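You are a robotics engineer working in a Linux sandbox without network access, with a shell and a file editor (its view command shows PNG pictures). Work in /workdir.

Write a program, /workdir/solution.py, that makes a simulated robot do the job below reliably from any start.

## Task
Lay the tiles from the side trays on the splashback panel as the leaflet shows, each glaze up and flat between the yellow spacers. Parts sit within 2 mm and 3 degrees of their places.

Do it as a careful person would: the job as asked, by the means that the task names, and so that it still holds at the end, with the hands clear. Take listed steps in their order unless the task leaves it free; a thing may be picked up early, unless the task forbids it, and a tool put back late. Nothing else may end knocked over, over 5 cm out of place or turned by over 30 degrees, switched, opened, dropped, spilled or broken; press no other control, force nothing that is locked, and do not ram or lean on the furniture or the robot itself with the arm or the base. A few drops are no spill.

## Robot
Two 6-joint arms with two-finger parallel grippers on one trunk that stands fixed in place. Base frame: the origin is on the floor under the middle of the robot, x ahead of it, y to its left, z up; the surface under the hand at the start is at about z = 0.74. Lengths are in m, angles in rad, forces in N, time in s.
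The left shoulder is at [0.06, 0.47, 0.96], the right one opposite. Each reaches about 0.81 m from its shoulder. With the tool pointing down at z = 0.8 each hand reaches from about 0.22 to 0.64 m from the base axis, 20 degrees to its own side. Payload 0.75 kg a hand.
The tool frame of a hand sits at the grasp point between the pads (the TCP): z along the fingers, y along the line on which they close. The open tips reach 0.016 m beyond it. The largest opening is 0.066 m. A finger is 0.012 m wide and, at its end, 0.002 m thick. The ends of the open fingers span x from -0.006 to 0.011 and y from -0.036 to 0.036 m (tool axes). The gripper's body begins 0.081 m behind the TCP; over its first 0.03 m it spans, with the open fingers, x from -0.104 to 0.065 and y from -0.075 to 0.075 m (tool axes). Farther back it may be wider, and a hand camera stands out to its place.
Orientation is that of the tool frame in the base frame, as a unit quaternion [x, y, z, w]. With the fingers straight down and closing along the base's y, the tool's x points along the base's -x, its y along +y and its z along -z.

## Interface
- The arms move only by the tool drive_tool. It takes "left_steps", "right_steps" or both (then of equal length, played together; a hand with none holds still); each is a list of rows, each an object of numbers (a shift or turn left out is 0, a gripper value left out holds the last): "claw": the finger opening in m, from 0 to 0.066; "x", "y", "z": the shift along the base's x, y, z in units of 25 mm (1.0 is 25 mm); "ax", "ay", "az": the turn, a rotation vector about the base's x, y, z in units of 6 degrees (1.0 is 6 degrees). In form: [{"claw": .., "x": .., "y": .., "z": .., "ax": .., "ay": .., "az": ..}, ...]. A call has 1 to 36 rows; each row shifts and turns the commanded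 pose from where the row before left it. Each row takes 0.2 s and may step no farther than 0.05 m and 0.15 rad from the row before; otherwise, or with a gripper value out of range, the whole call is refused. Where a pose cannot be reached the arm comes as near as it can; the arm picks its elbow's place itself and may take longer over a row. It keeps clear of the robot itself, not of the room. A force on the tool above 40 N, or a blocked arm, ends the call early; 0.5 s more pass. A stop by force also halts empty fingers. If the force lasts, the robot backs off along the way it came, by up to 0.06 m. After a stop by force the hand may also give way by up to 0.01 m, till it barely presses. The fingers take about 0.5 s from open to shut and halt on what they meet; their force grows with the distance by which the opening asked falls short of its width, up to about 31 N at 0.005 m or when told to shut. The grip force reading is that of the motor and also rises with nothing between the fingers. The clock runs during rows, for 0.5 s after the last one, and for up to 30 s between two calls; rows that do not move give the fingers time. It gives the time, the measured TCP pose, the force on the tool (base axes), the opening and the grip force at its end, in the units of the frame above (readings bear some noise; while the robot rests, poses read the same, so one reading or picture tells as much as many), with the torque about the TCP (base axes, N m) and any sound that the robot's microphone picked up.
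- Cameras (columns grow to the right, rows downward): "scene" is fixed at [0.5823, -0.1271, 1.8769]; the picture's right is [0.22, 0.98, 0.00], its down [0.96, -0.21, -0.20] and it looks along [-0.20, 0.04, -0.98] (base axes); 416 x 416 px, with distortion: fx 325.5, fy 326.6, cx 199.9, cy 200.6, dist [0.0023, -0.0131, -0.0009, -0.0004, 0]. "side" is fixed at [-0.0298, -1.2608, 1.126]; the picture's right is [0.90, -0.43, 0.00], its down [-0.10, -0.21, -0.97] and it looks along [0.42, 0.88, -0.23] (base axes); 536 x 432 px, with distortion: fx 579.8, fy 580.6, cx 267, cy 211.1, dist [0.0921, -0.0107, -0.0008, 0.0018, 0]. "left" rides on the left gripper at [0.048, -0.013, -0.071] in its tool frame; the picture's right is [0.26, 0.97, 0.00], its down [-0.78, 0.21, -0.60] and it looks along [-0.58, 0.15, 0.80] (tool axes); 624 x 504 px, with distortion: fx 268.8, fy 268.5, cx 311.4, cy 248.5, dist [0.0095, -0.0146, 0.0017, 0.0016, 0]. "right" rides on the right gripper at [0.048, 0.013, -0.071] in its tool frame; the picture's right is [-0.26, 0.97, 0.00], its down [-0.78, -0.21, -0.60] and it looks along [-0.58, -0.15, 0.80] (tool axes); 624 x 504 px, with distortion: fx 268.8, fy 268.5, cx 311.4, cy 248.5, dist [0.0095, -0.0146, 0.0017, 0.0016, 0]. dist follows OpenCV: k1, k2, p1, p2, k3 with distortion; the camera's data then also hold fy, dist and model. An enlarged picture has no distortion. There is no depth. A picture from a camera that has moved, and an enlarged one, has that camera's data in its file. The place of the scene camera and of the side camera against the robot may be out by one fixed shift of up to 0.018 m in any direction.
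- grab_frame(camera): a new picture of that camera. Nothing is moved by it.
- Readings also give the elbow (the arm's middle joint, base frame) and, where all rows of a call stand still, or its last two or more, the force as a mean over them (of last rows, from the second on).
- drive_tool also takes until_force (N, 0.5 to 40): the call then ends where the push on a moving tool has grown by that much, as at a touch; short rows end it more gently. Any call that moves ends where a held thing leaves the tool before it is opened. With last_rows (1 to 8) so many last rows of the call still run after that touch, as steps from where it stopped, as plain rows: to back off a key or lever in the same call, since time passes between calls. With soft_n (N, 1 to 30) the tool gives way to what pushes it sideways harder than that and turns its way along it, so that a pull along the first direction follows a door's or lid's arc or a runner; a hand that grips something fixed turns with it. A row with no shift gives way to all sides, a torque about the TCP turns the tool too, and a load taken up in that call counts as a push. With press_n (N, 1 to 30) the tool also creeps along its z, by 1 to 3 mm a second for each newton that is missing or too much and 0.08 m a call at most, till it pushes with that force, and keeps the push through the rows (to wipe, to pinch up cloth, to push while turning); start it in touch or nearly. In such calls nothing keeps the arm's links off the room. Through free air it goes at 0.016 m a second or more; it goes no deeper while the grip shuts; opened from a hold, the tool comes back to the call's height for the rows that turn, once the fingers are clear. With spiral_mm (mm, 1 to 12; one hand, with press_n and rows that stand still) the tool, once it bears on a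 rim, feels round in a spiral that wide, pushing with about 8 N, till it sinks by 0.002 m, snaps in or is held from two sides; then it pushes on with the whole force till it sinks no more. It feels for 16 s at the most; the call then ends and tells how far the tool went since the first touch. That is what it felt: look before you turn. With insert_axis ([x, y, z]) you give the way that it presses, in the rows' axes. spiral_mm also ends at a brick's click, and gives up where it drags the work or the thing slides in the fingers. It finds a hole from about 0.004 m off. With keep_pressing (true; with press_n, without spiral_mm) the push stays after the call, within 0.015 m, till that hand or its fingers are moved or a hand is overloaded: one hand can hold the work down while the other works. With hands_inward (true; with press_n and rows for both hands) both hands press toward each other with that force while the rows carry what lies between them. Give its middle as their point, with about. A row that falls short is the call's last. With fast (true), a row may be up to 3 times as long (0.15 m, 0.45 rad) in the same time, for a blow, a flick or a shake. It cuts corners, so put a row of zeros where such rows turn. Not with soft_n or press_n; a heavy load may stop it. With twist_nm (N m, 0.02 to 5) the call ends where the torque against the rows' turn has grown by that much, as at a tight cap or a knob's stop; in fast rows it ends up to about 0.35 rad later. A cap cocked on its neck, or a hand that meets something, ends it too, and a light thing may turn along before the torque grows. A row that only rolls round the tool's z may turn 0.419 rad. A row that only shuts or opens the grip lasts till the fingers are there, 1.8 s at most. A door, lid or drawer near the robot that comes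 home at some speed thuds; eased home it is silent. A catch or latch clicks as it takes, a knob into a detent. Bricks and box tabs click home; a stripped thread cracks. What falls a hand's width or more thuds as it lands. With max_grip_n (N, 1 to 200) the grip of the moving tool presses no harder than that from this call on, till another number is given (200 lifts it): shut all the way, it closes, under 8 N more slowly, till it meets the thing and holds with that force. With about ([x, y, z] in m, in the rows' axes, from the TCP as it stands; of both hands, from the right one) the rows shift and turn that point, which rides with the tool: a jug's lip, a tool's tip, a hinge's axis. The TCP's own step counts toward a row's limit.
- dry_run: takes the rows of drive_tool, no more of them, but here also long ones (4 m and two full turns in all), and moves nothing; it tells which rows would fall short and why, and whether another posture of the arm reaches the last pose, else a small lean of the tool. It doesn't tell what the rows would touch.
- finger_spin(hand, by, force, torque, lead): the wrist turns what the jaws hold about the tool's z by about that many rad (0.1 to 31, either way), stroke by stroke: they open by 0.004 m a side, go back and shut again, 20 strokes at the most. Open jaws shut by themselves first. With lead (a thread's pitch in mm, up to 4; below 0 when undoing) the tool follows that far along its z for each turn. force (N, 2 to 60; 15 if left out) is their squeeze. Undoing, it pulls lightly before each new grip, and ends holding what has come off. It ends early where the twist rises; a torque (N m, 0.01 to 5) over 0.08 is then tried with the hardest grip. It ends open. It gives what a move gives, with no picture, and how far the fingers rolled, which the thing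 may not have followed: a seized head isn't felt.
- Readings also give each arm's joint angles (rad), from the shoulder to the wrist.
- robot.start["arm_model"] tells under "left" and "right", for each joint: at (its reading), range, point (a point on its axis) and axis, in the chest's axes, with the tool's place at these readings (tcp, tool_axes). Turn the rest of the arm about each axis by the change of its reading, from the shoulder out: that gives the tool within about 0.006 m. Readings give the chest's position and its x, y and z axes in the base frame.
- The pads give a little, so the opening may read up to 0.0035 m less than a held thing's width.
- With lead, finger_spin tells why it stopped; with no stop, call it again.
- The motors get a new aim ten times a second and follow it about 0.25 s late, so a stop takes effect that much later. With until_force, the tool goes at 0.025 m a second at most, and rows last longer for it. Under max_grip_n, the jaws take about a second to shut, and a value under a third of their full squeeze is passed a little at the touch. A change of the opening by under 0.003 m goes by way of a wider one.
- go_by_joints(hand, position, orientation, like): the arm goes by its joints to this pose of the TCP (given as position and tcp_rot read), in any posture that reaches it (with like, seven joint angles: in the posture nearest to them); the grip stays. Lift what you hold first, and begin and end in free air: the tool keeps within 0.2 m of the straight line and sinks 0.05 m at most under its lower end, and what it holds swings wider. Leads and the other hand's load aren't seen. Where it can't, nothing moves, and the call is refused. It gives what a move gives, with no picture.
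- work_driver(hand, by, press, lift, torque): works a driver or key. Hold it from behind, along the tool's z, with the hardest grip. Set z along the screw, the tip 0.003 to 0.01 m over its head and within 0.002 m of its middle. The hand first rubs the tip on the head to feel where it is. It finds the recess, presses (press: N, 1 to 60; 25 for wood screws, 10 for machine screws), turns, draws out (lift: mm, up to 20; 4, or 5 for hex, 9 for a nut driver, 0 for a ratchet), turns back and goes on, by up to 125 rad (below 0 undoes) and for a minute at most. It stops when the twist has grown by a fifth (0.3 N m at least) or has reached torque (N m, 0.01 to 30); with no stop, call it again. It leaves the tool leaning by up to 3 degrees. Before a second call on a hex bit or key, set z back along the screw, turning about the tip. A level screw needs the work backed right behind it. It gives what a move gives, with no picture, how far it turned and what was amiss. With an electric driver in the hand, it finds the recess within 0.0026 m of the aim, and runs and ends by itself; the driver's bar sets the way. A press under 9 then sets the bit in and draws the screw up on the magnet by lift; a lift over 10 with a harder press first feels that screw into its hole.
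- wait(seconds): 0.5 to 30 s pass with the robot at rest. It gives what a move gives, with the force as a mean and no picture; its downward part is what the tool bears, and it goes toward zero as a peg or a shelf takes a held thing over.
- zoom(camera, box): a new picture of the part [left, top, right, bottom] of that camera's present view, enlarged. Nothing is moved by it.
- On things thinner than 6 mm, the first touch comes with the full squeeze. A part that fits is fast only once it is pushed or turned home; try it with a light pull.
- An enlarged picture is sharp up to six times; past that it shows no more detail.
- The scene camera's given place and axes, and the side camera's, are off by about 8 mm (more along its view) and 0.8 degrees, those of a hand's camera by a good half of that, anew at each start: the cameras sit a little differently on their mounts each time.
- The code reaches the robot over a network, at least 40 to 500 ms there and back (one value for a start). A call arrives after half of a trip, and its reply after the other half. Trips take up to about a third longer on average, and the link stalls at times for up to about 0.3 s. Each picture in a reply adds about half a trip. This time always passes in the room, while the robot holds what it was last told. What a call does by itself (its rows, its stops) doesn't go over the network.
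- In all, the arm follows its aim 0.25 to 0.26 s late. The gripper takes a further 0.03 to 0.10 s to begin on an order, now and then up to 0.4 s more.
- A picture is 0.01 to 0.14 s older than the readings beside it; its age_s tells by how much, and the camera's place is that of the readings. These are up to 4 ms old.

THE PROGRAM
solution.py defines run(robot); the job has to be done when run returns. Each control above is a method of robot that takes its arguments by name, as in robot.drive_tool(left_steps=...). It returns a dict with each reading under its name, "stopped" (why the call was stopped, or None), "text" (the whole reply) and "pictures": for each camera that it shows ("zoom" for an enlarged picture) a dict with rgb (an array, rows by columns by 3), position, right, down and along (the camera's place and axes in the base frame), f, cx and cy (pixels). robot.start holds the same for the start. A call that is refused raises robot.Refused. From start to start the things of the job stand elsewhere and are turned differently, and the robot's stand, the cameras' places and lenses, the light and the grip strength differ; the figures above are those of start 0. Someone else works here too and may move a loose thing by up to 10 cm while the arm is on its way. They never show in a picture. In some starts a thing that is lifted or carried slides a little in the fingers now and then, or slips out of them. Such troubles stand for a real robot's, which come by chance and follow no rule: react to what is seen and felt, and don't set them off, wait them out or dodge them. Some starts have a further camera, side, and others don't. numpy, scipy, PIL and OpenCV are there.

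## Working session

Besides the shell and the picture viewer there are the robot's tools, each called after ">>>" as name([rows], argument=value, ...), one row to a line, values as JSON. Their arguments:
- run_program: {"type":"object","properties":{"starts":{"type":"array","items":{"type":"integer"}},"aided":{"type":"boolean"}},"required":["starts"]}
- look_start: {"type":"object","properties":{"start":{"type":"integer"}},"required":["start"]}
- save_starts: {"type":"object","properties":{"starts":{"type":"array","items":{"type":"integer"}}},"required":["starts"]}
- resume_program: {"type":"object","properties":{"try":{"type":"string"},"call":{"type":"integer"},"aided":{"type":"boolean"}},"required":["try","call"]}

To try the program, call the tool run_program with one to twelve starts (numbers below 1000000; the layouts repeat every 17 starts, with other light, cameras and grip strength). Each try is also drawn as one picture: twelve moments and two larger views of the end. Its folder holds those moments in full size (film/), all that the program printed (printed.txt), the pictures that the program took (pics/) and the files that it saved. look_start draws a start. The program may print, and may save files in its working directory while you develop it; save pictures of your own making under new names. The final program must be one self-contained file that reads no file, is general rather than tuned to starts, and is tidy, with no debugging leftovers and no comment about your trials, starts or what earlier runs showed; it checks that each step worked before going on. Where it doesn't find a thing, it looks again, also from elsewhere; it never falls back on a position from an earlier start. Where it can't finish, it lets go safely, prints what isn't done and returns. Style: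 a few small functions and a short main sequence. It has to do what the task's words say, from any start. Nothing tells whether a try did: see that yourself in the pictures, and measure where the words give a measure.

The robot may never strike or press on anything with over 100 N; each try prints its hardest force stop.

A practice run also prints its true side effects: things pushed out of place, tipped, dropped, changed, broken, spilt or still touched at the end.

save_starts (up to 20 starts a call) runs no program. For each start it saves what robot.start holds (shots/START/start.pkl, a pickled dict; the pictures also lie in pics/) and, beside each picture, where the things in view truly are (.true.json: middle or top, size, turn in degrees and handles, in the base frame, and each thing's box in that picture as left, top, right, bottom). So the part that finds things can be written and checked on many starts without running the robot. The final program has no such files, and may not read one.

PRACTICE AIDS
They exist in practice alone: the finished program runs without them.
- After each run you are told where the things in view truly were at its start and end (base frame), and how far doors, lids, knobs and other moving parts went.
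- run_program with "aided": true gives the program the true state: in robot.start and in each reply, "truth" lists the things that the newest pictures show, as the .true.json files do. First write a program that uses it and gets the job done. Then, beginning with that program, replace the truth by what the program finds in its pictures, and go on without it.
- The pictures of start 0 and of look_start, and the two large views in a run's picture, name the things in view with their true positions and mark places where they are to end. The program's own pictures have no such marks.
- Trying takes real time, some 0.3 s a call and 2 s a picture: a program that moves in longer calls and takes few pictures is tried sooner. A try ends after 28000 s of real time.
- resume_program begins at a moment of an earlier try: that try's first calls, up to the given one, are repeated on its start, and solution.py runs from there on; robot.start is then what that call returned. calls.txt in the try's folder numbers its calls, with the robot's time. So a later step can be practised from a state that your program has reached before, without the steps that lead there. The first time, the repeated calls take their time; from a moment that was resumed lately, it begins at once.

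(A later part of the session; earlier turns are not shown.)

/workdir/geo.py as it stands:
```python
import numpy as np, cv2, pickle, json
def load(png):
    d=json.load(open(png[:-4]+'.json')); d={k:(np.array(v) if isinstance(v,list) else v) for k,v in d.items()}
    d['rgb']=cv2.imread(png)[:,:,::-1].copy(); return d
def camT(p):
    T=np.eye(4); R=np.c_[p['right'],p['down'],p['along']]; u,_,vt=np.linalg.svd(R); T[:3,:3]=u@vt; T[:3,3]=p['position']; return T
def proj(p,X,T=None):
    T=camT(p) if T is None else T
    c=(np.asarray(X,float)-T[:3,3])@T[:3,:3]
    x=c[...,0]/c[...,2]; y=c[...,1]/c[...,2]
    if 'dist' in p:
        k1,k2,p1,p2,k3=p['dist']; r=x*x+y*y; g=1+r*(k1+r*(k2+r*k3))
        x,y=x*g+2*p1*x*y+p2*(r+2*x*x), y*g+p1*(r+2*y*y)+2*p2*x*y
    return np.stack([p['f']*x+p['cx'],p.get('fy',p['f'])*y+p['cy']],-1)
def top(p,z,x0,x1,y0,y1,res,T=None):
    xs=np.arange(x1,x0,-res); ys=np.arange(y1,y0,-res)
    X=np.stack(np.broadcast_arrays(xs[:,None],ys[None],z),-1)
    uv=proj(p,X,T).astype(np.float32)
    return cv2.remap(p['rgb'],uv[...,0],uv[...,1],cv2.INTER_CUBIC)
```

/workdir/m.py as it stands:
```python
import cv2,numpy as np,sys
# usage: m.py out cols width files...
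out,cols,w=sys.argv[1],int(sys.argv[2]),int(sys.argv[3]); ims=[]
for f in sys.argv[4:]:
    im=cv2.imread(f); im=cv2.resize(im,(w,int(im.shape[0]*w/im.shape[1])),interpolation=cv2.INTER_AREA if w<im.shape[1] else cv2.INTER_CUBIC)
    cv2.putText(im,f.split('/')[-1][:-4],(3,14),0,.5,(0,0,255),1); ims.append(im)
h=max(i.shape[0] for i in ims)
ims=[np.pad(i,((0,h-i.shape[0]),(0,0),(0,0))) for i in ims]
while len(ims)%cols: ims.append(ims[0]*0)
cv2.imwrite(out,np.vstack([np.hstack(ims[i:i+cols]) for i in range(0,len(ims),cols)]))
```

>>> run_program(starts=[0])

```text
start 0: the program ran to its end; ended at 102 s after 100 calls; force stops 0; side effects: none; picture: runs/004_start0/film.png
truly, at the start (base frame, m): small black tile middle [0.517, 0.326, 0.749], turned -76.0 degrees; small black tile middle [0.446, 0.31, 0.749], turned -77.0 degrees; small black tile middle [0.376, 0.293, 0.749], turned -77.0 degrees; small blue tile middle [0.5, 0.395, 0.749], turned -80.0 degrees; small blue tile middle [0.43, 0.379, 0.749], turned -78.0 degrees; small blue tile middle [0.361, 0.363, 0.749], turned -76.0 degrees; small white tile middle [0.621, -0.478, 0.749], turned -77.0 degrees; small white tile middle [0.55, -0.495, 0.749], turned -77.0 degrees; small white tile middle [0.482, -0.512, 0.749], turned -79.0 degrees; small white tile middle [0.411, -0.528, 0.749], turned -79.0 degrees; small white tile middle [0.603, -0.408, 0.749], turned -74.0 degrees; small white tile middle [0.532, -0.425, 0.749], turned -77.0 degrees; small white tile middle [0.465, -0.442, 0.749], turned -75.0 degrees; small white tile middle [0.395, -0.459, 0.749], turned -78.0 degrees; small white tile middle [0.586, -0.34, 0.749], turned -76.0 degrees; small white tile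 middle [0.517, -0.357, 0.749], turned -75.0 degrees
truly, at the end (base frame, m): small black tile middle [0.517, 0.326, 0.749], turned -76.0 degrees; small black tile middle [0.446, 0.31, 0.749], turned -77.0 degrees; small black tile middle [0.376, 0.293, 0.749], turned -77.0 degrees; small blue tile middle [0.5, 0.395, 0.749], turned -80.0 degrees; small blue tile middle [0.43, 0.379, 0.749], turned -78.0 degrees; small blue tile middle [0.361, 0.363, 0.749], turned -76.0 degrees; small white tile middle [0.621, -0.478, 0.749], turned -77.0 degrees; small white tile middle [0.55, -0.495, 0.749], turned -77.0 degrees; small white tile middle [0.482, -0.512, 0.749], turned -79.0 degrees; small white tile middle [0.411, -0.528, 0.749], turned -79.0 degrees; small white tile middle [0.603, -0.408, 0.749], turned -74.0 degrees; small white tile middle [0.532, -0.425, 0.749], turned -77.0 degrees; small white tile middle [0.465, -0.442, 0.749], turned -75.0 degrees; small white tile middle [0.395, -0.459, 0.749], turned -78.0 degrees; small white tile middle [0.586, -0.34, 0.749], turned -76.0 degrees; small white tile middle [0.517, -0.357, 0.749], turned -75.0 degrees
.433  0.841  1.094] F [ 0.4 -1.3 -0.5]
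j5 20 77.9 q-qc mrad [  1.6   3.9  19.7 -12.7 -13.6   8.9] dp [-1.9 -3.4 -7.2] q [ 0.833  0.815  1.236 -0.438  0.843  1.119] F [-3.6 -3.4  0.3]
j5 30 78.8 q-qc mrad [  1.6   3.9  19.7 -10.7 -10.6   0.9] dp [-2.7 -3.7 -7.4] q [ 0.833  0.815  1.236 -0.436  0.846  1.131] F [ -9.8 -10.7   0.7]
j5 40 79.7 q-qc mrad [ 1.6  3.9 13.7 -5.7 -4.6  3.9] dp [-2.4 -3.3 -6.6] q [ 0.833  0.815  1.23  -0.431  0.852  1.154] F [-5.4 -5.8  1.4]
j5 30 80.5 q-qc mrad [  1.6   3.9  13.7  -7.7 -10.6  12.9] dp [-2.  -2.7 -6.5] q [ 0.833  0.815  1.23  -0.433  0.846  1.143] F [ 2.6  4.3 -0.1]
j5 20 81.4 q-qc mrad [  1.6   3.9  15.7  -7.7 -13.6  10.9] dp [-1.8 -2.2 -6.5] q [ 0.833  0.815  1.232 -0.433  0.843  1.121] F [ 1.8  2.2 -0.2]
j5 10 82.3 q-qc mrad [  1.6   3.9  15.7  -9.7 -11.6  16.9] dp [-1.6 -2.6 -6.5] q [ 0.833  0.815  1.232 -0.435  0.845  1.107] F [-0.8 -1.9  0. ]
j5 0 83.2 q-qc mrad [  1.6   3.9  15.7 -10.7 -11.6  13.9] dp [-1.5 -2.6 -6.5] q [ 0.833  0.815  1.232 -0.436  0.845  1.084] F [2.6 2.5 1.3]
j5 -10 84.0 q-qc mrad [  1.6   3.9  15.7 -10.7 -11.6  10.9] dp [-1.5 -2.7 -6.5] q [ 0.833  0.815  1.232 -0.436  0.845  1.061] F [2.7 3.2 1.1]
j5 -20 84.9 q-qc mrad [ 1.6  3.9 12.7 -3.7 -8.6  4.9] dp [-2.1 -2.5 -6.2] q [ 0.833  0.815  1.229 -0.429  0.848  1.035] F [-0.2 -0.3  0.8]
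j5 -30 85.8 q-qc mrad [  1.6   3.9  13.7 -10.7 -11.6  12.9] dp [-1.3 -2.5 -6.2] q [ 0.833  0.815  1.23  -0.436  0.845  1.023] F [-1.3 -1.2  0.6]
j5 -40 86.7 q-qc mrad [  1.6   3.9  13.7  -7.7 -10.6   9.9] dp [-1.8 -2.7 -6.5] q [ 0.833  0.815  1.23  -0.433  0.846  1.   ] F [0.5 0.2 0.8]
j5 -20 87.6 q-qc mrad [  1.6   3.9  13.7  -5.7 -11.6  -4.1] dp [-2.  -2.2 -6.4] q [ 0.833  0.815  1.23  -0.431  0.845  1.026] F [2.8 3.7 0.7]
j5 0 88.5 q-qc mrad [  1.6   3.9  13.7  -7.7 -11.6   1.9] dp [-1.8 -2.4 -6.4] q [ 0.833  0.815  1.23  -0.433  0.845  1.072] F [1.3 1.3 1.1]
time 45.29797673225403
45 90.6 q-qc mrad [ -2.   26.2   6.  -20.9  -1.5  16.4] dp [ -1.3  -4.7 -13.5] q [ 0.932  0.661  1.74  -1.264  0.642  1.948] F [ 7.5 11.  -9.7]
0 93.6 q-qc mrad [ 3.2 -0.6 16.1 -5.6 -6.5  6.1] dp [-2.6 -2.3 -3.8] q [ 0.803  0.524  1.367 -0.005  1.26   0.805] F [-8.5 -7.9 -2.3]
flip 99.3 q-qc mrad [ -4.   19.  -26.9   5.6  41.   -1.8] dp [-0.6 -2.3 -1.6] q [ 0.796  0.543  1.325  0.005  1.306 -2.334] F [-3.7 -3.6  2. ]
flip 101.4 q-qc mrad [ -5.1   8.9 -24.3  33.4  38.1 -41.6] dp [-0.2 -1.9  0.3] q [ 0.766  0.716  1.349 -0.508  0.782 -2.068] F [-0.8 -0.9  5. ]
time 58.1728675365448
```

```bash
cd /workdir; d=$(ls -d runs/* | tail -1); ls $d; cat $d/printed.txt; python3 m.py v/b.png 3 624 $(ls $d/pics/*.png | grep -v /000)
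```

```text
calls.txt
film
film.png
log.pkl
pics
printed.txt
solution.py
arr 6.1 q-qc mrad [ -0.4  -6.1  13.7  -7.7 -10.6   1.9] dp [-0.2 -1.8 -0.2] q [ 0.831  0.805  1.23  -0.433  0.846  1.072] F [2.2 2.8 3.8]
wait 8.6 q-qc mrad [ -0.4  -6.1  15.7  -7.7 -10.6   1.9] dp [-0.5 -2.4 -0.8] q [ 0.831  0.805  1.232 -0.433  0.846  1.072] F [0.6 1.3 4. ]
wait 11.1 q-qc mrad [ -0.4  -5.1  15.7  -7.7 -10.6   1.9] dp [-0.9 -2.5 -1.4] q [ 0.831  0.806  1.232 -0.433  0.846  1.072] F [0.1 0.7 2.7]
wait 13.6 q-qc mrad [ -0.4  -5.1  17.7  -7.7 -10.6   1.9] dp [-1.1 -2.6 -2.2] q [ 0.831  0.806  1.234 -0.433  0.846  1.072] F [0.1 0.  3.8]
j0 10 14.4 q-qc mrad [ -1.4  -5.1  17.7  -7.7 -11.6   8.9] dp [-0.5 -2.9 -2.2] q [ 0.84   0.806  1.234 -0.433  0.845  1.079] F [ 0.  -0.1  3.8]
j0 20 15.4 q-qc mrad [ -1.4  -3.1  17.7  -7.7 -11.6   4.9] dp [-0.7 -2.5 -2.2] q [ 0.85   0.808  1.234 -0.433  0.845  1.075] F [-3.5 -4.6  2.7]
j0 30 16.2 q-qc mrad [ -1.4  -3.1  17.7  -7.7 -11.6   6.9] dp [-0.8 -2.9 -2.6] q [ 0.86   0.808  1.234 -0.433  0.845  1.077] F [ 0.2 -0.3  3.1]
j0 40 17.1 q-qc mrad [ -2.4  -3.1  17.7  -7.7 -11.6   8.9] dp [-0.5 -3.2 -2.8] q [ 0.869  0.808  1.234 -0.433  0.845  1.079] F [-0.7 -1.5  3. ]
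j0 30 18.0 q-qc mrad [  2.6  -3.1  17.7  -7.7 -15.6   4.9] dp [-2.3 -0.7 -2.9] q [ 0.864  0.808  1.234 -0.433  0.841  1.075] F [3.6 3.1 1.8]
j0 20 18.9 q-qc mrad [  0.6  -3.1  17.7  -5.7 -10.6  -0.1] dp [-2.3 -1.9 -3.3] q [ 0.852  0.808  1.234 -0.431  0.846  1.07 ] F [-5.7 -6.2  2.1]
j0 10 19.9 q-qc mrad [ -0.4  -3.1  19.7  -9.7 -10.6   8.9] dp [-1.2 -2.9 -3.2] q [ 0.841  0.808  1.236 -0.435  0.846  1.079] F [-0.4 -0.2  2. ]
j0 0 20.8 q-qc mrad [  1.6  -3.1  19.7 -10.7 -15.6   6.9] dp [-1.6 -1.8 -3.1] q [ 0.833  0.808  1.236 -0.436  0.841  1.077] F [0.9 1.7 2.9]
j0 -10 21.6 q-qc mrad [  0.6  -3.1  19.7  -7.7 -15.6   4.9] dp [-2.  -1.6 -3.4] q [ 0.822  0.808  1.236 -0.433  0.841  1.075] F [-1.9 -0.7  2. ]
j0 -20 22.5 q-qc mrad [  0.6  -3.1  19.7  -5.7 -10.6   1.9] dp [-2.3 -2.9 -3.8] q [ 0.812  0.808  1.236 -0.431  0.846  1.072] F [-7.5 -7.3  1.8]
j0 -30 23.4 q-qc mrad [  3.6  -3.1  19.7 -10.7 -11.6   6.9] dp [-3.1 -1.1 -3.7] q [ 0.805  0.808  1.236 -0.436  0.845  1.077] F [-1.3 -0.1  2. ]
j0 -40 24.4 q-qc mrad [  0.6  -3.1  19.7  -7.7 -11.6   4.9] dp [-2.8 -1.6 -3.9] q [ 0.792  0.808  1.236 -0.433  0.845  1.075] F [-6.8 -5.7  2.2]
j0 -20 25.2 q-qc mrad [  0.6  -3.1  19.7 -12.7 -13.6  11.9] dp [-1.3 -2.4 -3.7] q [ 0.812  0.808  1.236 -0.438  0.843  1.082] F [3.7 4.4 2.3]
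j0 0 26.1 q-qc mrad [ -0.4  -1.1  20.7 -10.7 -15.6  11.9] dp [-1.  -2.7 -4.4] q [ 0.831  0.81   1.237 -0.436  0.841  1.082] F [3.1 3.9 1.7]
j1 10 27.0 q-qc mrad [ -0.4  -7.1  20.7 -10.7 -16.6  13.9] dp [-0.7 -1.9 -1.3] q [ 0.831  0.81   1.237 -0.436  0.84   1.084] F [0.9 0.7 2.5]
j1 20 27.9 q-qc mrad [ -0.4  -6.1  22.7  -5.7 -13.6  -0.1] dp [-2.1 -2.7 -2.1] q [ 0.831  0.817  1.239 -0.431  0.843  1.07 ] F [-8.4 -9.7  3.7]
j1 30 28.8 q-qc mrad [ -0.4 -10.1  20.7  -3.7 -15.6  -0.1] dp [-1.5 -1.7  0.4] q [ 0.831  0.819  1.237 -0.429  0.841  1.07 ] F [-1.1 -0.4  5.1]
j1 40 29.6 q-qc mrad [ -0.4 -11.1  24.7  -7.7 -22.6   6.9] dp [-1.  -1.4  0.9] q [ 0.831  0.824  1.241 -0.433  0.834  1.077] F [2.3 1.9 4.2]
j1 30 30.5 q-qc mrad [ -0.4  -5.1  24.7  -7.7 -15.6   2.9] dp [-2.4 -3.3 -4. ] q [ 0.831  0.824  1.241 -0.433  0.841  1.073] F [-10.3 -12.5   2.1]
j1 20 31.4 q-qc mrad [ -0.4   0.9  22.7  -9.7 -13.6   2.9] dp [-2.8 -4.3 -7.2] q [ 0.831  0.824  1.239 -0.435  0.843  1.073] F [-7.6 -8.   0.7]
j1 10 32.3 q-qc mrad [ -0.4   6.9  22.7  -9.7 -13.6   4.9] dp [ -3.3  -5.  -10.6] q [ 0.831  0.824  1.239 -0.435  0.843  1.075] F [ 0.6  0.8 -3.1]
j1 0 33.1 q-qc mrad [ -0.4  12.9  22.7  -7.7 -11.6   4.9] dp [ -4.2  -5.6 -14.1] q [ 0.831  0.824  1.239 -0.433  0.845  1.075] F [ 2.2  3.5 -2.8]
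j1 -10 34.0 q-qc mrad [ -0.4  18.9  20.7  -9.7 -11.6   6.9] dp [ -4.5  -5.9 -17.1] q [ 0.831  0.824  1.237 -0.435  0.845  1.077] F [ 0.3 -0.6 -5.2]
j1 -20 34.9 q-qc mrad [ -0.4  24.9  20.7  -9.7 -10.6   6.9] dp [ -4.9  -6.5 -20.2] q [ 0.831  0.824  1.237 -0.435  0.846  1.077] F [ 4.6  4.6 -6.6]
j1 -30 35.8 q-qc mrad [-0.4 26.9 20.7 -7.7 -8.6  6.9] dp [ -5.5  -7.3 -22.1] q [ 0.831  0.82   1.237 -0.433  0.848  1.077] F [ 3.1  2.  -8.6]
j1 -40 36.7 q-qc mrad [ -0.4  25.9  20.7 -10.7 -10.6  11.9] dp [ -4.4  -6.8 -21.1] q [ 0.831  0.813  1.237 -0.436  0.846  1.082] F [ 8.5  9.5 -5.7]
j1 -20 37.5 q-qc mrad [ -0.4  13.9  20.7  -5.7 -11.6   2.9] dp [ -3.9  -4.9 -13.7] q [ 0.831  0.813  1.237 -0.431  0.845  1.073] F [-1.6 -0.3 -1.8]
j1 0 38.5 q-qc mrad [ -0.4   1.9  19.7  -7.7 -15.6   6.9] dp [-1.8 -2.8 -6.4] q [ 0.831  0.813  1.236 -0.433  0.841  1.077] F [1.1 1.  1.8]
j2 10 39.4 q-qc mrad [ -0.4   1.9  13.7 -10.7 -10.6   8.9] dp [-0.6 -2.6 -4.4] q [ 0.831  0.813  1.236 -0.436  0.846  1.079] F [-2.9 -5.8  1.2]
j2 20 40.3 q-qc mrad [ -0.4   1.9  12.7 -10.7 -11.6   9.9] dp [-0.4 -1.9 -4. ] q [ 0.831  0.813  1.241 -0.436  0.845  1.08 ] F [3.6 3.9 1.7]
j2 30 41.1 q-qc mrad [ -0.4   1.9   8.7 -10.7 -11.6  11.9] dp [ 0.4 -1.2 -2.8] q [ 0.831  0.813  1.243 -0.436  0.845  1.082] F [3.  2.1 1. ]
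j2 40 42.0 q-qc mrad [ -0.4   1.9  12.7 -14.7 -13.6  11.9] dp [-0.4 -2.3 -4.4] q [ 0.831  0.813  1.253 -0.44   0.843  1.082] F [4.2 4.1 0.9]
j2 30 42.9 q-qc mrad [-0.4  1.9 20.7 -9.7 -8.6  6.9] dp [-2.5 -4.1 -7. ] q [ 0.831  0.813  1.255 -0.435  0.848  1.077] F [-6.9 -6.7  0.7]
j2 20 43.8 q-qc mrad [-0.4  1.9 21.7 -3.7 -8.6  4.9] dp [-3.7 -4.2 -7.8] q [ 0.831  0.813  1.25  -0.429  0.848  1.075] F [-8.9 -9.3  0.6]
j2 10 44.7 q-qc mrad [-0.4  1.9 21.7 -3.7 -8.6  4.9] dp [-3.7 -4.4 -7.9] q [ 0.831  0.813  1.244 -0.429  0.848  1.075] F [ -8.2 -10.   -0.4]
j2 0 45.5 q-qc mrad [-0.4  1.9 20.7 -3.7 -8.6  4.9] dp [-3.9 -4.5 -7.9] q [ 0.831  0.813  1.237 -0.429  0.848  1.075] F [-4.5 -5.1 -0.3]
j2 -10 46.6 q-qc mrad [ -0.4   1.9  19.7 -12.7  -6.6  11.9] dp [-2.5 -4.9 -7.3] q [ 0.831  0.813  1.23  -0.438  0.85   1.082] F [0.8 0.8 0.3]
j2 -20 47.5 q-qc mrad [ -0.4   1.9  18.7 -10.7  -6.6   4.9] dp [-2.1 -4.4 -6.7] q [ 0.831  0.813  1.223 -0.436  0.85   1.075] F [ -7.8 -10.5   0.4]
j2 -30 48.4 q-qc mrad [ -0.4   1.9  21.7 -10.7  -6.6   8.9] dp [-2.9 -4.8 -7.9] q [ 0.831  0.813  1.22  -0.436  0.85   1.079] F [ -8.4 -10.2   1.7]
j2 -40 49.3 q-qc mrad [ -0.4   1.9  22.7 -10.7 -10.6   9.9] dp [-3.  -4.7 -8. ] q [ 0.831  0.813  1.215 -0.436  0.846  1.08 ] F [-3.4 -3.8  1. ]
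j2 -20 50.1 q-qc mrad [ -0.4   1.9  10.7  -9.7 -11.6   9.9] dp [-0.5 -1.5 -4.1] q [ 0.831  0.813  1.215 -0.435  0.845  1.08 ] F [4.8 4.3 2. ]
j2 0 51.0 q-qc mrad [ -0.4   1.9  13.7 -10.7 -13.6   8.9] dp [-0.7 -1.8 -4.9] q [ 0.831  0.813  1.23  -0.436  0.843  1.079] F [0.  1.4 1. ]
j3 10 52.1 q-qc mrad [ -0.4   1.9  17.7 -13.7 -15.6   8.9] dp [-0.9 -2.5 -5.9] q [ 0.831  0.813  1.234 -0.419  0.841  1.079] F [4.6 5.6 1.7]
j3 20 53.0 q-qc mrad [ -0.4   3.9  17.7 -17.7 -13.6  11.9] dp [-0.8 -3.6 -5.8] q [ 0.831  0.815  1.234 -0.403  0.843  1.082] F [3.6 4.7 1.5]
j3 30 53.9 q-qc mrad [ -0.4   1.9  17.7 -11.7  -8.6   9.9] dp [-1.8 -4.1 -6.3] q [ 0.831  0.813  1.234 -0.377  0.848  1.08 ] F [ -8.7 -10.6   1.2]
j3 40 54.8 q-qc mrad [ -0.4   3.9  17.7 -10.7  -8.6   4.9] dp [-1.9 -3.9 -6.4] q [ 0.831  0.815  1.234 -0.356  0.848  1.075] F [-4.6 -5.3  0.7]
j3 30 55.7 q-qc mrad [ -0.4   3.9  17.7  -1.7 -10.6   4.9] dp [-3.3 -2.6 -6.7] q [ 0.831  0.815  1.234 -0.367  0.846  1.075] F [0.6 0.8 0.8]
j3 20 56.5 q-qc mrad [-0.4  3.9 17.7 -7.7 -8.6  8.9] dp [-2.1 -3.2 -6.5] q [ 0.831  0.815  1.234 -0.393  0.848  1.079] F [-1.3 -1.3  1.6]
j3 10 57.4 q-qc mrad [ -0.4   3.9  15.7   0.3 -10.6  -2.1] dp [-3.4 -2.6 -7. ] q [ 0.831  0.815  1.232 -0.405  0.846  1.068] F [-5.8 -7.   0.9]
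j3 0 58.3 q-qc mrad [ -0.4   3.9  15.7  -3.7 -10.6   1.9] dp [-2.7 -2.8 -6.6] q [ 0.831  0.815  1.232 -0.429  0.846  1.072] F [-8.5 -9.1  1.5]
j3 -10 59.2 q-qc mrad [ -0.4   3.9  12.7  -4.7 -10.6   2.9] dp [-1.8 -2.1 -5.8] q [ 0.831  0.815  1.229 -0.45   0.846  1.073] F [2.7 3.2 2.2]
j3 -20 60.0 q-qc mrad [ -0.4   3.9  13.7  -3.7 -13.6   4.9] dp [-1.8 -1.4 -5.6] q [ 0.831  0.815  1.23  -0.469  0.843  1.075] F [-0.9 -1.   1.2]
j3 -30 60.9 q-qc mrad [ -0.4   3.9  13.7  -4.7 -10.6   4.9] dp [-1.6 -1.9 -6. ] q [ 0.831  0.815  1.23  -0.49   0.846  1.075] F [-1.5 -1.5  0.9]
j3 -40 61.8 q-qc mrad [ -0.4   3.9  13.7  -2.7 -10.6   4.9] dp [-2.2 -1.8 -6.1] q [ 0.831  0.815  1.23  -0.508  0.846  1.075] F [-4.3 -4.6  1.4]
j3 -20 62.7 q-qc mrad [ -0.4   3.9  15.7 -10.7 -13.6   4.9] dp [-1.3 -2.5 -6.2] q [ 0.831  0.815  1.232 -0.476  0.843  1.075] F [-3.5 -3.7  0.6]
j3 0 63.6 q-qc mrad [ -0.4   3.9  15.7 -14.7 -10.6   8.9] dp [-1.2 -3.4 -6.2] q [ 0.831  0.815  1.232 -0.44   0.846  1.079] F [-0.3  0.8  0.9]
j4 10 64.5 q-qc mrad [-0.4  3.9 15.7 -7.7 -7.6  4.9] dp [-2.3 -3.2 -6.6] q [ 0.831  0.815  1.232 -0.433  0.869  1.075] F [ -8.4 -10.    1. ]
j4 20 65.4 q-qc mrad [ -0.4   3.9  15.7  -7.7 -20.6   2.9] dp [-1.2 -0.9 -6. ] q [ 0.831  0.815  1.232 -0.433  0.876  1.073] F [ 5.6  5.8 -1.4]
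j4 30 66.3 q-qc mrad [ -0.4   3.9  17.7  -7.7 -22.6   4.9] dp [-1.3 -1.  -6.6] q [ 0.831  0.815  1.234 -0.433  0.894  1.075] F [ 5.6  6.5 -1.3]
j4 40 67.3 q-qc mrad [ -0.4   3.9  17.7  -7.7 -21.6   6.9] dp [-1.4 -1.5 -6.9] q [ 0.831  0.815  1.234 -0.433  0.915  1.077] F [ 7.8  6.1 -2. ]
j4 30 68.2 q-qc mrad [-0.4  3.9 19.7 -9.7 -8.6  6.9] dp [-2.6 -4.  -7.5] q [ 0.831  0.815  1.236 -0.435  0.908  1.077] F [ 3.2  4.4 -1.1]
j4 20 69.0 q-qc mrad [ 1.6  3.9 19.7 -9.7 -6.6  8.9] dp [-3.1 -4.4 -7.4] q [ 0.833  0.815  1.236 -0.435  0.89   1.079] F [3.4 3.9 0. ]
j4 10 69.9 q-qc mrad [ 1.6  3.9 19.7 -7.7 -5.6  6.9] dp [-3.1 -4.4 -7.6] q [ 0.833  0.815  1.236 -0.433  0.871  1.077] F [-0.9 -0.3  0.6]
j4 0 70.8 q-qc mrad [  1.6   3.9  19.7 -12.7 -10.6  13.9] dp [-2.2 -4.4 -7.5] q [ 0.833  0.815  1.236 -0.438  0.846  1.084] F [4.6 3.2 0.7]
j4 -10 71.7 q-qc mrad [  1.6   3.9  19.7 -12.7  -5.6  13.9] dp [-2.5 -4.8 -7.6] q [ 0.833  0.815  1.236 -0.438  0.831  1.084] F [-1.6 -1.8  0.9]
j4 -20 72.5 q-qc mrad [  1.6   3.9  19.7 -12.7  -8.6  13.9] dp [-2.7 -4.4 -7.7] q [ 0.833  0.815  1.236 -0.438  0.808  1.084] F [-3.1 -2.2  0.5]
j4 -30 73.4 q-qc mrad [  1.6   3.9  19.7 -10.7  -5.6  11.9] dp [-2.8 -4.4 -8.1] q [ 0.833  0.815  1.236 -0.436  0.791  1.082] F [-2.2 -2.8  0.1]
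j4 -40 74.4 q-qc mrad [-0.4  3.9 19.7 -7.7 -6.6  8.9] dp [-3.2 -3.9 -8.2] q [ 0.831  0.815  1.236 -0.433  0.77   1.079] F [-2.6 -2.3  0. ]
j4 -20 75.3 q-qc mrad [ -0.4   3.9  19.7  -9.7 -17.6   6.9] dp [-2.1 -2.3 -7.3] q [ 0.831  0.815  1.236 -0.435  0.799  1.077] F [-1.7 -2.3 -0.2]
j4 0 76.1 q-qc mrad [  1.6   3.9  19.7  -7.7 -18.6   9.9] dp [-1.8 -2.  -7.4] q [ 0.833  0.815  1.236 -0.433  0.838  1.08 ] F [ 1.7  1.4 -0.1]
j5 10 77.0 q-qc mrad [  1.6   3.9  19.7  -7.7 -15.6   3.9] dp [-2.5 -2.9 -7.5] q [ 0.833  0.815  1.236 -0.433  0.841  1.094] F [ 0.4 -1.3 -0.5]
j5 20 77.9 q-qc mrad [  1.6   3.9  19.7 -12.7 -13.6   8.9] dp [-1.9 -3.4 -7.2] q [ 0.833  0.815  1.236 -0.438  0.843  1.119] F [-3.6 -3.4  0.3]
j5 30 78.8 q-qc mrad [  1.6   3.9  19.7 -10.7 -10.6   0.9] dp [-2.7 -3.7 -7.4] q [ 0.833  0.815  1.236 -0.436  0.846  1.131] F [ -9.8 -10.7   0.7]
j5 40 79.7 q-qc mrad [ 1.6  3.9 13.7 -5.7 -4.6  3.9] dp [-2.4 -3.3 -6.6] q [ 0.833  0.815  1.23  -0.431  0.852  1.154] F [-5.4 -5.8  1.4]
j5 30 80.5 q-qc mrad [  1.6   3.9  13.7  -7.7 -10.6  12.9] dp [-2.  -2.7 -6.5] q [ 0.833  0.815  1.23  -0.433  0.846  1.143] F [ 2.6  4.3 -0.1]
j5 20 81.4 q-qc mrad [  1.6   3.9  15.7  -7.7 -13.6  10.9] dp [-1.8 -2.2 -6.5] q [ 0.833  0.815  1.232 -0.433  0.843  1.121] F [ 1.8  2.2 -0.2]
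j5 10 82.3 q-qc mrad [  1.6   3.9  15.7  -9.7 -11.6  16.9] dp [-1.6 -2.6 -6.5] q [ 0.833  0.815  1.232 -0.435  0.845  1.107] F [-0.8 -1.9  0. ]
j5 0 83.2 q-qc mrad [  1.6   3.9  15.7 -10.7 -11.6  13.9] dp [-1.5 -2.6 -6.5] q [ 0.833  0.815  1.232 -0.436  0.845  1.084] F [2.6 2.5 1.3]
j5 -10 84.0 q-qc mrad [  1.6   3.9  15.7 -10.7 -11.6  10.9] dp [-1.5 -2.7 -6.5] q [ 0.833  0.815  1.232 -0.436  0.845  1.061] F [2.7 3.2 1.1]
j5 -20 84.9 q-qc mrad [ 1.6  3.9 12.7 -3.7 -8.6  4.9] dp [-2.1 -2.5 -6.2] q [ 0.833  0.815  1.229 -0.429  0.848  1.035] F [-0.2 -0.3  0.8]
j5 -30 85.8 q-qc mrad [  1.6   3.9  13.7 -10.7 -11.6  12.9] dp [-1.3 -2.5 -6.2] q [ 0.833  0.815  1.23  -0.436  0.845  1.023] F [-1.3 -1.2  0.6]
j5 -40 86.7 q-qc mrad [  1.6   3.9  13.7  -7.7 -10.6   9.9] dp [-1.8 -2.7 -6.5] q [ 0.833  0.815  1.23  -0.433  0.846  1.   ] F [0.5 0.2 0.8]
j5 -20 87.6 q-qc mrad [  1.6   3.9  13.7  -5.7 -11.6  -4.1] dp [-2.  -2.2 -6.4] q [ 0.833  0.815  1.23  -0.431  0.845  1.026] F [2.8 3.7 0.7]
j5 0 88.5 q-qc mrad [  1.6   3.9  13.7  -7.7 -11.6   1.9] dp [-1.8 -2.4 -6.4] q [ 0.833  0.815  1.23  -0.433  0.845  1.072] F [1.3 1.3 1.1]
time 45.29797673225403
45 90.6 q-qc mrad [ -2.   26.2   6.  -20.9  -1.5  16.4] dp [ -1.3  -4.7 -13.5] q [ 0.932  0.661  1.74  -1.264  0.642  1.948] F [ 7.5 11.  -9.7]
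0 93.6 q-qc mrad [ 3.2 -0.6 16.1 -5.6 -6.5  6.1] dp [-2.6 -2.3 -3.8] q [ 0.803  0.524  1.367 -0.005  1.26   0.805] F [-8.5 -7.9 -2.3]
flip 99.3 q-qc mrad [ -4.   19.  -26.9   5.6  41.   -1.8] dp [-0.6 -2.3 -1.6] q [ 0.796  0.543  1.325  0.005  1.306 -2.334] F [-3.7 -3.6  2. ]
flip 101.4 q-qc mrad [ -5.1   8.9 -24.3  33.4  38.1 -41.6] dp [-0.2 -1.9  0.3] q [ 0.766  0.716  1.349 -0.508  0.782 -2.068] F [-0.8 -0.9  5. ]
time 58.1728675365448
```

View /workdir/v/b.png

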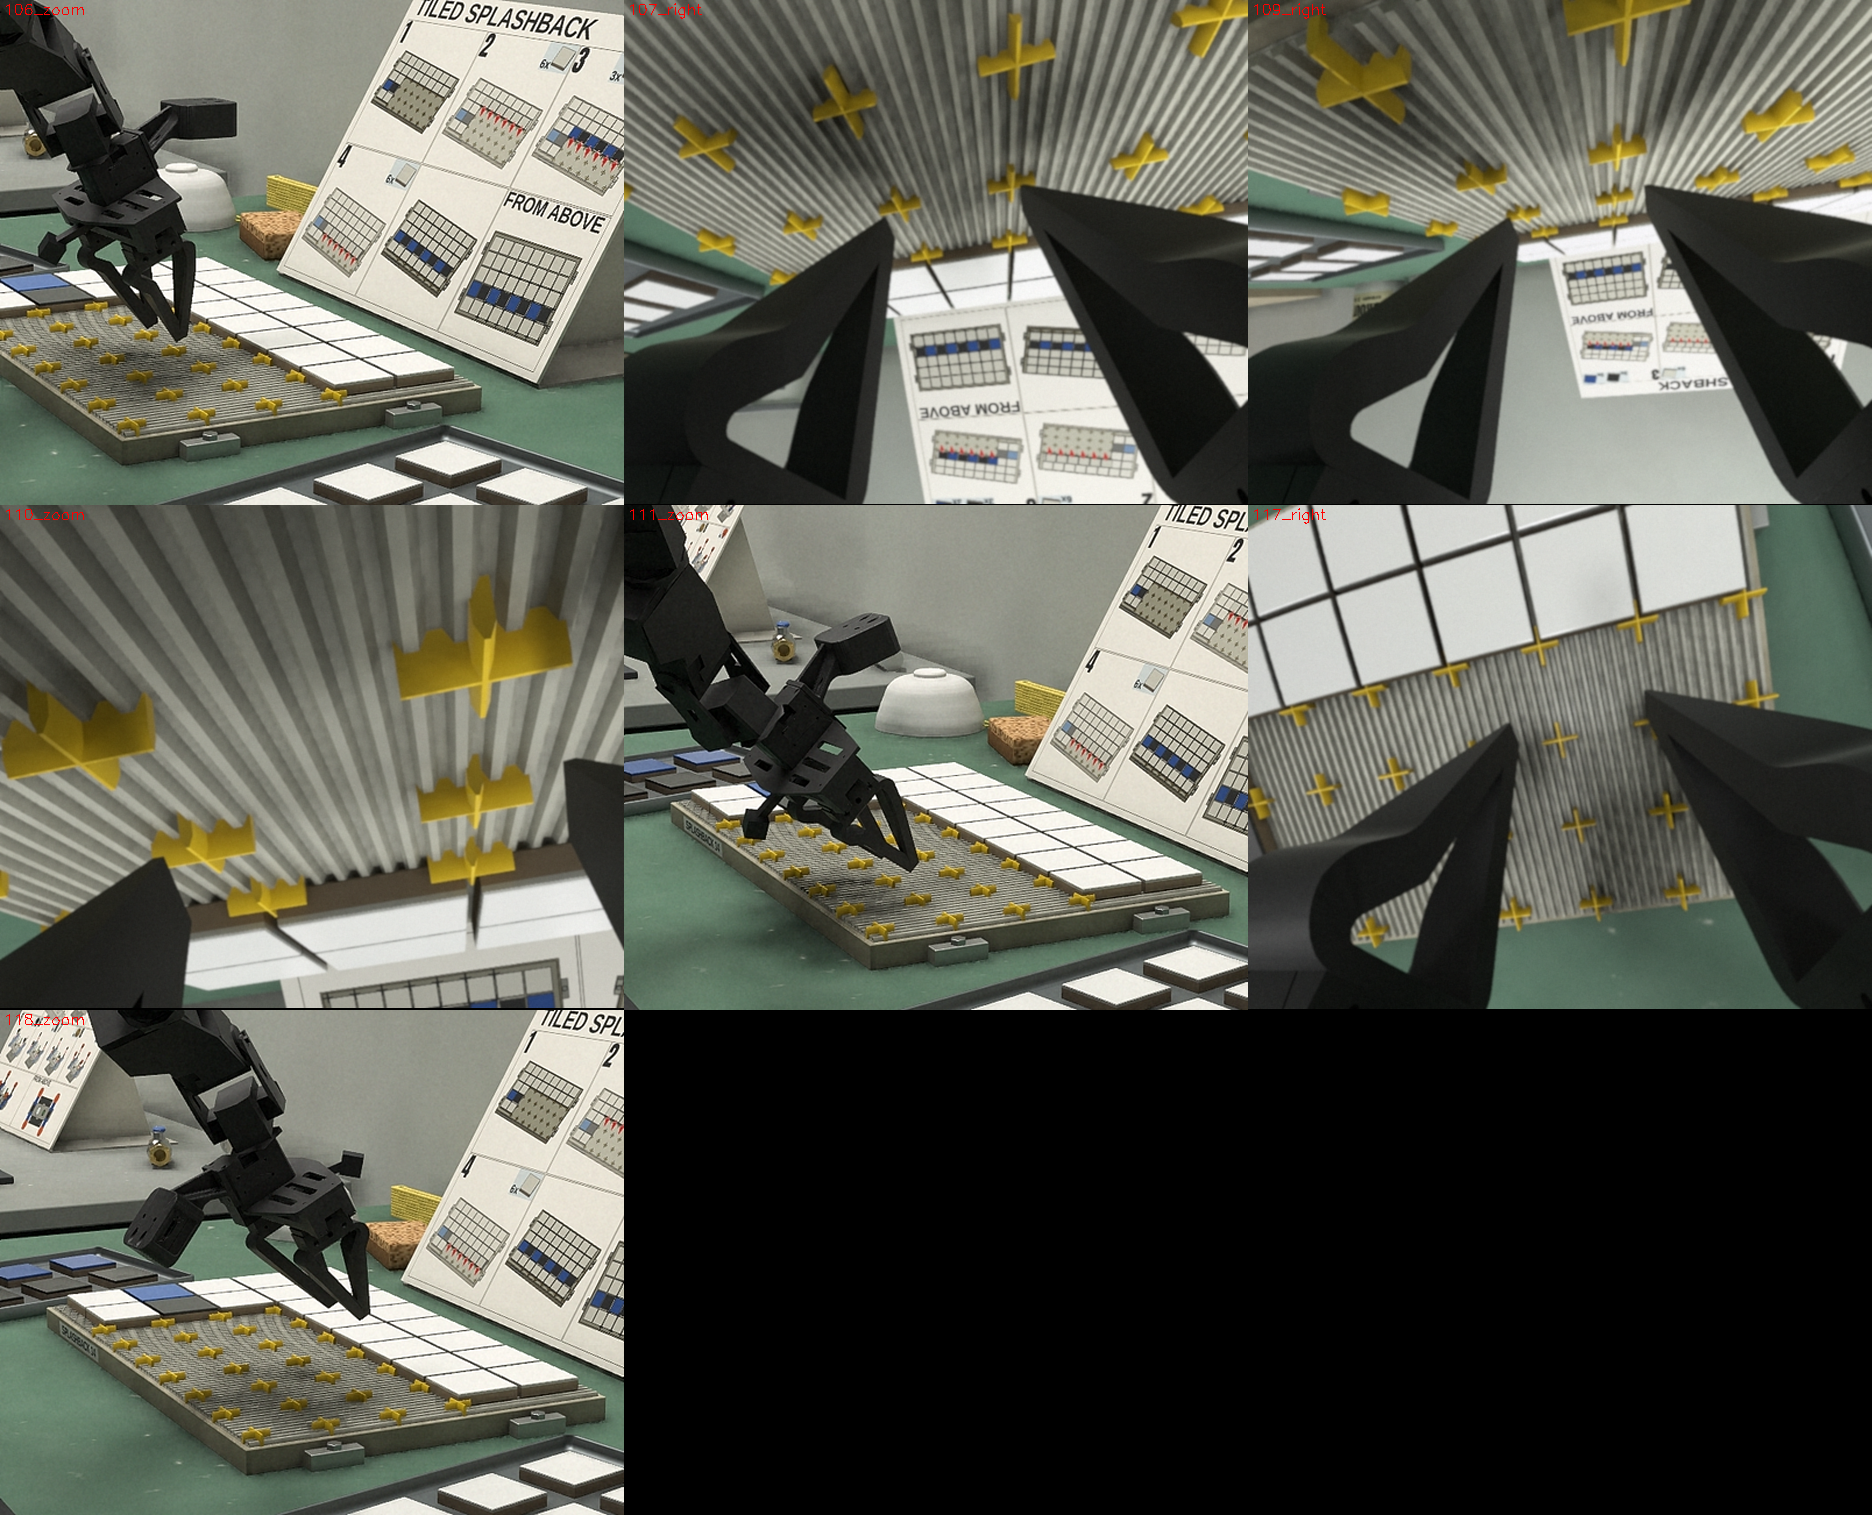

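```bash
cd /workdir; python3 -c "
import cv2,numpy as np
a=cv2.imread('runs/004_start0/pics/110_zoom.png')[50:250,380:600]
b=cv2.imread('runs/003_start0/pics/005_zoom.png')[110:210,80:190]
c=cv2.imread('runs/004_start0/pics/110_zoom.png')[300:450,180:345]
d=cv2.imread('runs/003_start0/pics/015_zoom.png')[0:200,260:480]
f=lambda x:cv2.resize(x,(770,700),interpolation=cv2.INTER_CUBIC)
cv2.imwrite('v/a.png',np.vstack([np.hstack([f(a),f(b)]),np.hstack([f(c),f(d)])]))"
```

```text
(no output)
```

View /workdir/v/a.png

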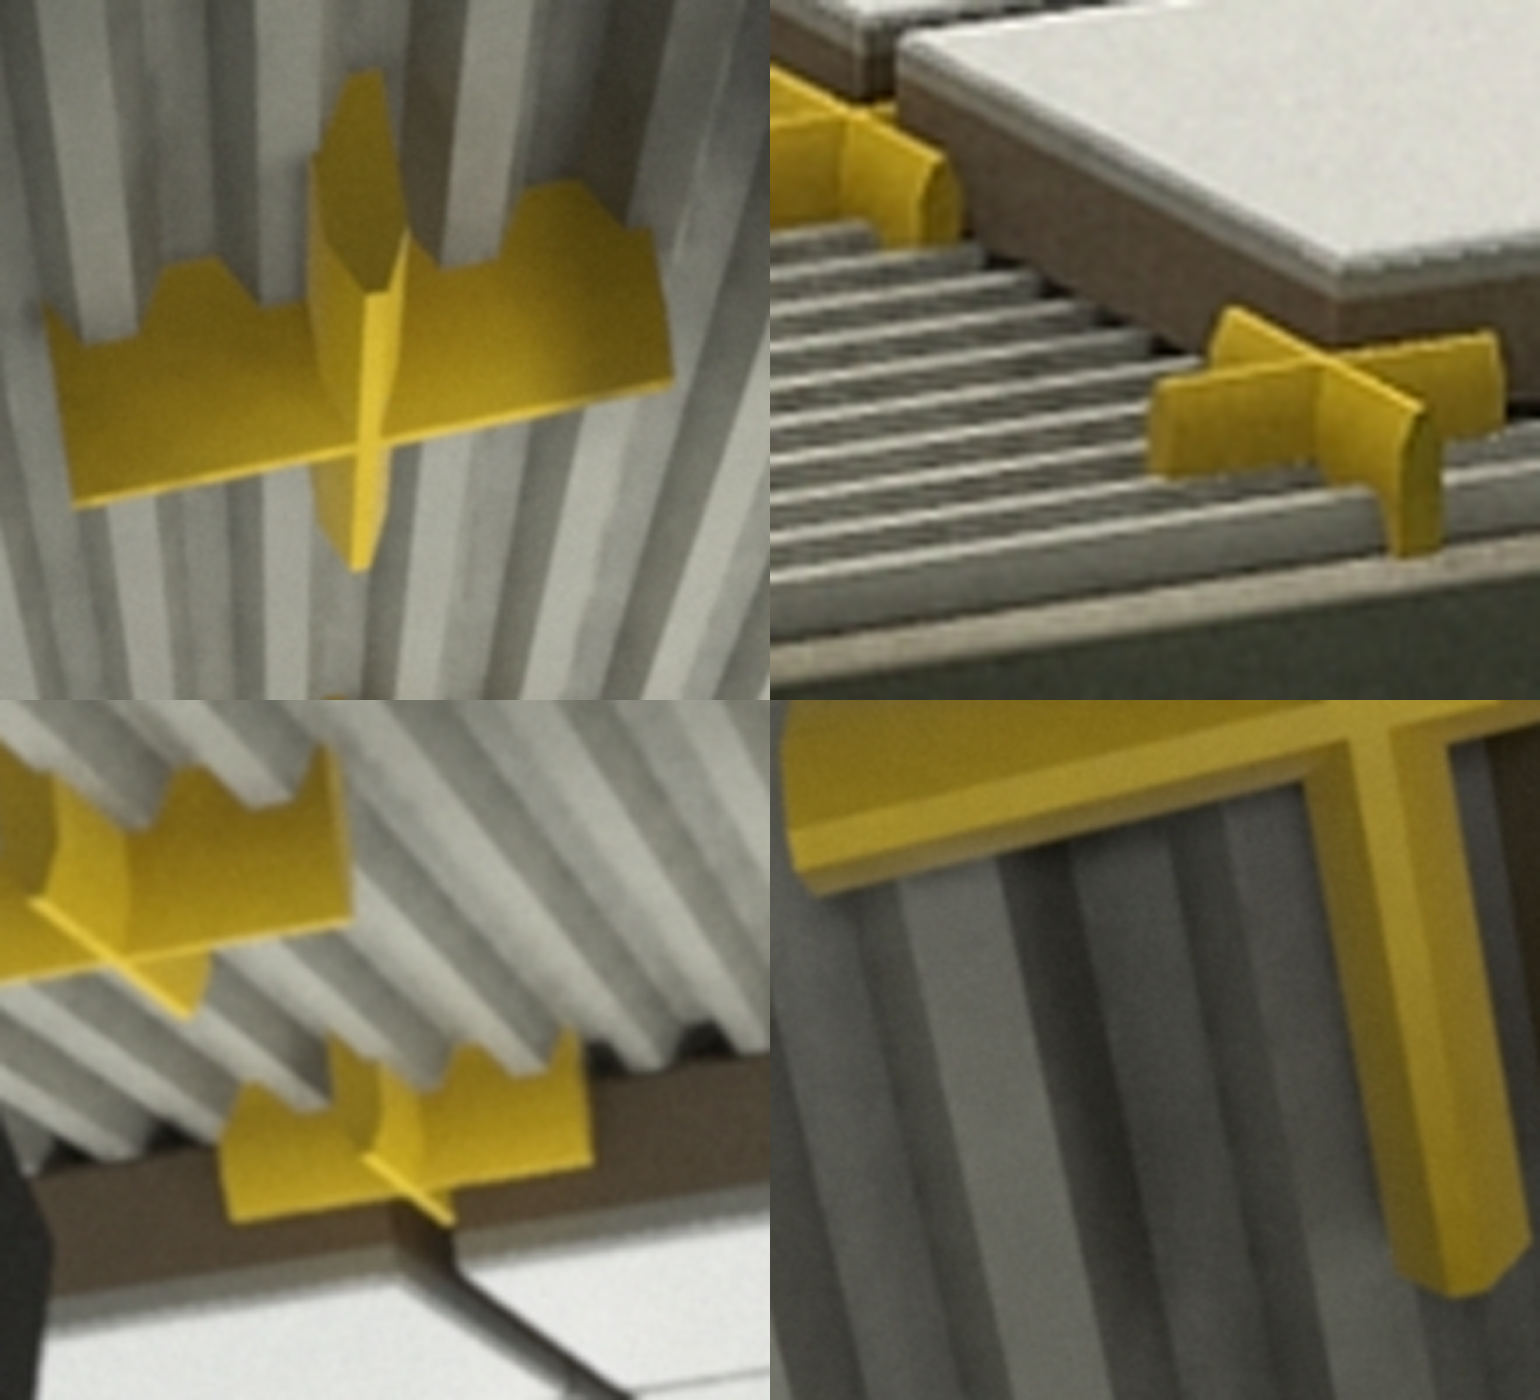

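```bash
cd /workdir; cat > a.py <<'E'
from geo import *
from scipy.spatial.transform import Rotation as Rot
ims=[]
for i in range(17):
    s=pickle.load(open(f'shots/{i}/start.pkl','rb'))
    for h in ['left','right']:
        p=s['pictures'][h]; T=np.eye(4); T[:3,:3]=Rot.from_quat(s[h+'_tcp_rot']).as_matrix(); T[:3,3]=s[h+'_position']
        C=np.linalg.inv(T)@camT(p)
        if i<7: print(i,h,p['rgb'].shape,p['f'],p['cx'],p['cy'],p['dist'],np.round(C[:3,3],4),np.round(C[:3,2],3),s[h+'_tcp_rot'])
        im=p['rgb'][:,:,::-1].copy()
        X=np.array([[x,y,0.016,1] for x in(-.006,.006) for y in (-.033,.033)])@T.T
        for u in proj(p,X[:,:3]): cv2.circle(im,tuple(int(v) for v in u),2,(0,0,255),-1)
        if h=='right' or i==0: ims.append(cv2.resize(im[130:300,180:490],None,fx=1.5,fy=1.5))
print([round(pickle.load(open(f'shots/{i}/start.pkl','rb'))['pictures']['right']['f']) for i in range(17)])
ims+=[ims[0]*0]*2
cv2.imwrite('v/a.png',np.vstack([np.hstack(ims[r*4:r*4+4]) for r in range(5)]))
E
python3 a.py
```

```text
0 left (504, 624, 3) 268.8 311.4 248.5 [ 0.0095 -0.0146  0.0017  0.0016  0.    ] [ 0.0481 -0.0123 -0.0707] [-0.578  0.152  0.802] [0.002, 1.0, 0.005, -0.005]
0 right (504, 624, 3) 268.8 311.4 248.5 [ 0.0095 -0.0146  0.0017  0.0016  0.    ] [ 0.0476  0.0137 -0.0716] [-0.577 -0.154  0.802] [-0.002, 1.0, -0.004, -0.006]
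1 left (504, 624, 3) 268.8 311.4 248.5 [ 0.0095 -0.0146  0.0017  0.0016  0.    ] [ 0.0477 -0.0129 -0.071 ] [-0.575  0.152  0.804] [0.002, 1.0, 0.008, -0.005]
1 right (504, 624, 3) 268.8 311.4 248.5 [ 0.0095 -0.0146  0.0017  0.0016  0.    ] [ 0.0474  0.0124 -0.0712] [-0.576 -0.154  0.803] [-0.003, 1.0, -0.006, -0.004]
2 left (504, 624, 3) 268.8 311.4 248.5 [ 0.0095 -0.0146  0.0017  0.0016  0.    ] [ 0.0481 -0.0131 -0.0708] [-0.576  0.153  0.803] [0.002, 1.0, 0.007, -0.004]
2 right (504, 624, 3) 268.8 311.4 248.5 [ 0.0095 -0.0146  0.0017  0.0016  0.    ] [ 0.0489  0.0125 -0.0715] [-0.576 -0.154  0.803] [-0.003, 1.0, -0.006, -0.005]
3 left (504, 624, 3) 268.8 311.4 248.5 [ 0.0095 -0.0146  0.0017  0.0016  0.    ] [ 0.0481 -0.0124 -0.0707] [-0.577  0.152  0.803] [0.002, 1.0, 0.007, -0.004]
3 right (504, 624, 3) 268.8 311.4 248.5 [ 0.0095 -0.0146  0.0017  0.0016  0.    ] [ 0.0474  0.0139 -0.0714] [-0.577 -0.154  0.802] [-0.002, 1.0, -0.004, -0.006]
4 left (504, 624, 3) 268.8 311.4 248.5 [ 0.0095 -0.0146  0.0017  0.0016  0.    ] [ 0.0479 -0.0125 -0.0707] [-0.578  0.152  0.802] [0.001, 1.0, 0.008, -0.004]
4 right (504, 624, 3) 268.8 311.4 248.5 [ 0.0095 -0.0146  0.0017  0.0016  0.    ] [ 0.0473  0.013  -0.0715] [-0.579 -0.155  0.8  ] [0.001, 1.0, 0.011, -0.01]
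5 left (504, 624, 3) 268.8 311.4 248.5 [ 0.0095 -0.0146  0.0017  0.0016  0.    ] [ 0.0476 -0.0126 -0.0707] [-0.576  0.153  0.803] [0.002, 1.0, 0.007, -0.003]
5 right (504, 624, 3) 268.8 311.4 248.5 [ 0.0095 -0.0146  0.0017  0.0016  0.    ] [ 0.047   0.0122 -0.0719] [-0.577 -0.153  0.802] [-0.001, 1.0, -0.003, -0.008]
6 left (504, 624, 3) 268.8 311.4 248.5 [ 0.0095 -0.0146  0.0017  0.0016  0.    ] [ 0.0483 -0.0134 -0.0703] [-0.577  0.152  0.802] [0.002, 1.0, 0.004, -0.006]
6 right (504, 624, 3) 268.8 311.4 248.5 [ 0.0095 -0.0146  0.0017  0.0016  0.    ] [ 0.0491  0.0122 -0.0717] [-0.578 -0.154  0.801] [-0.002, 1.0, -0.005, -0.005]
[269, 269, 269, 269, 269, 269, 269, 269, 269, 269, 269, 269, 269, 269, 269, 269, 269]
```

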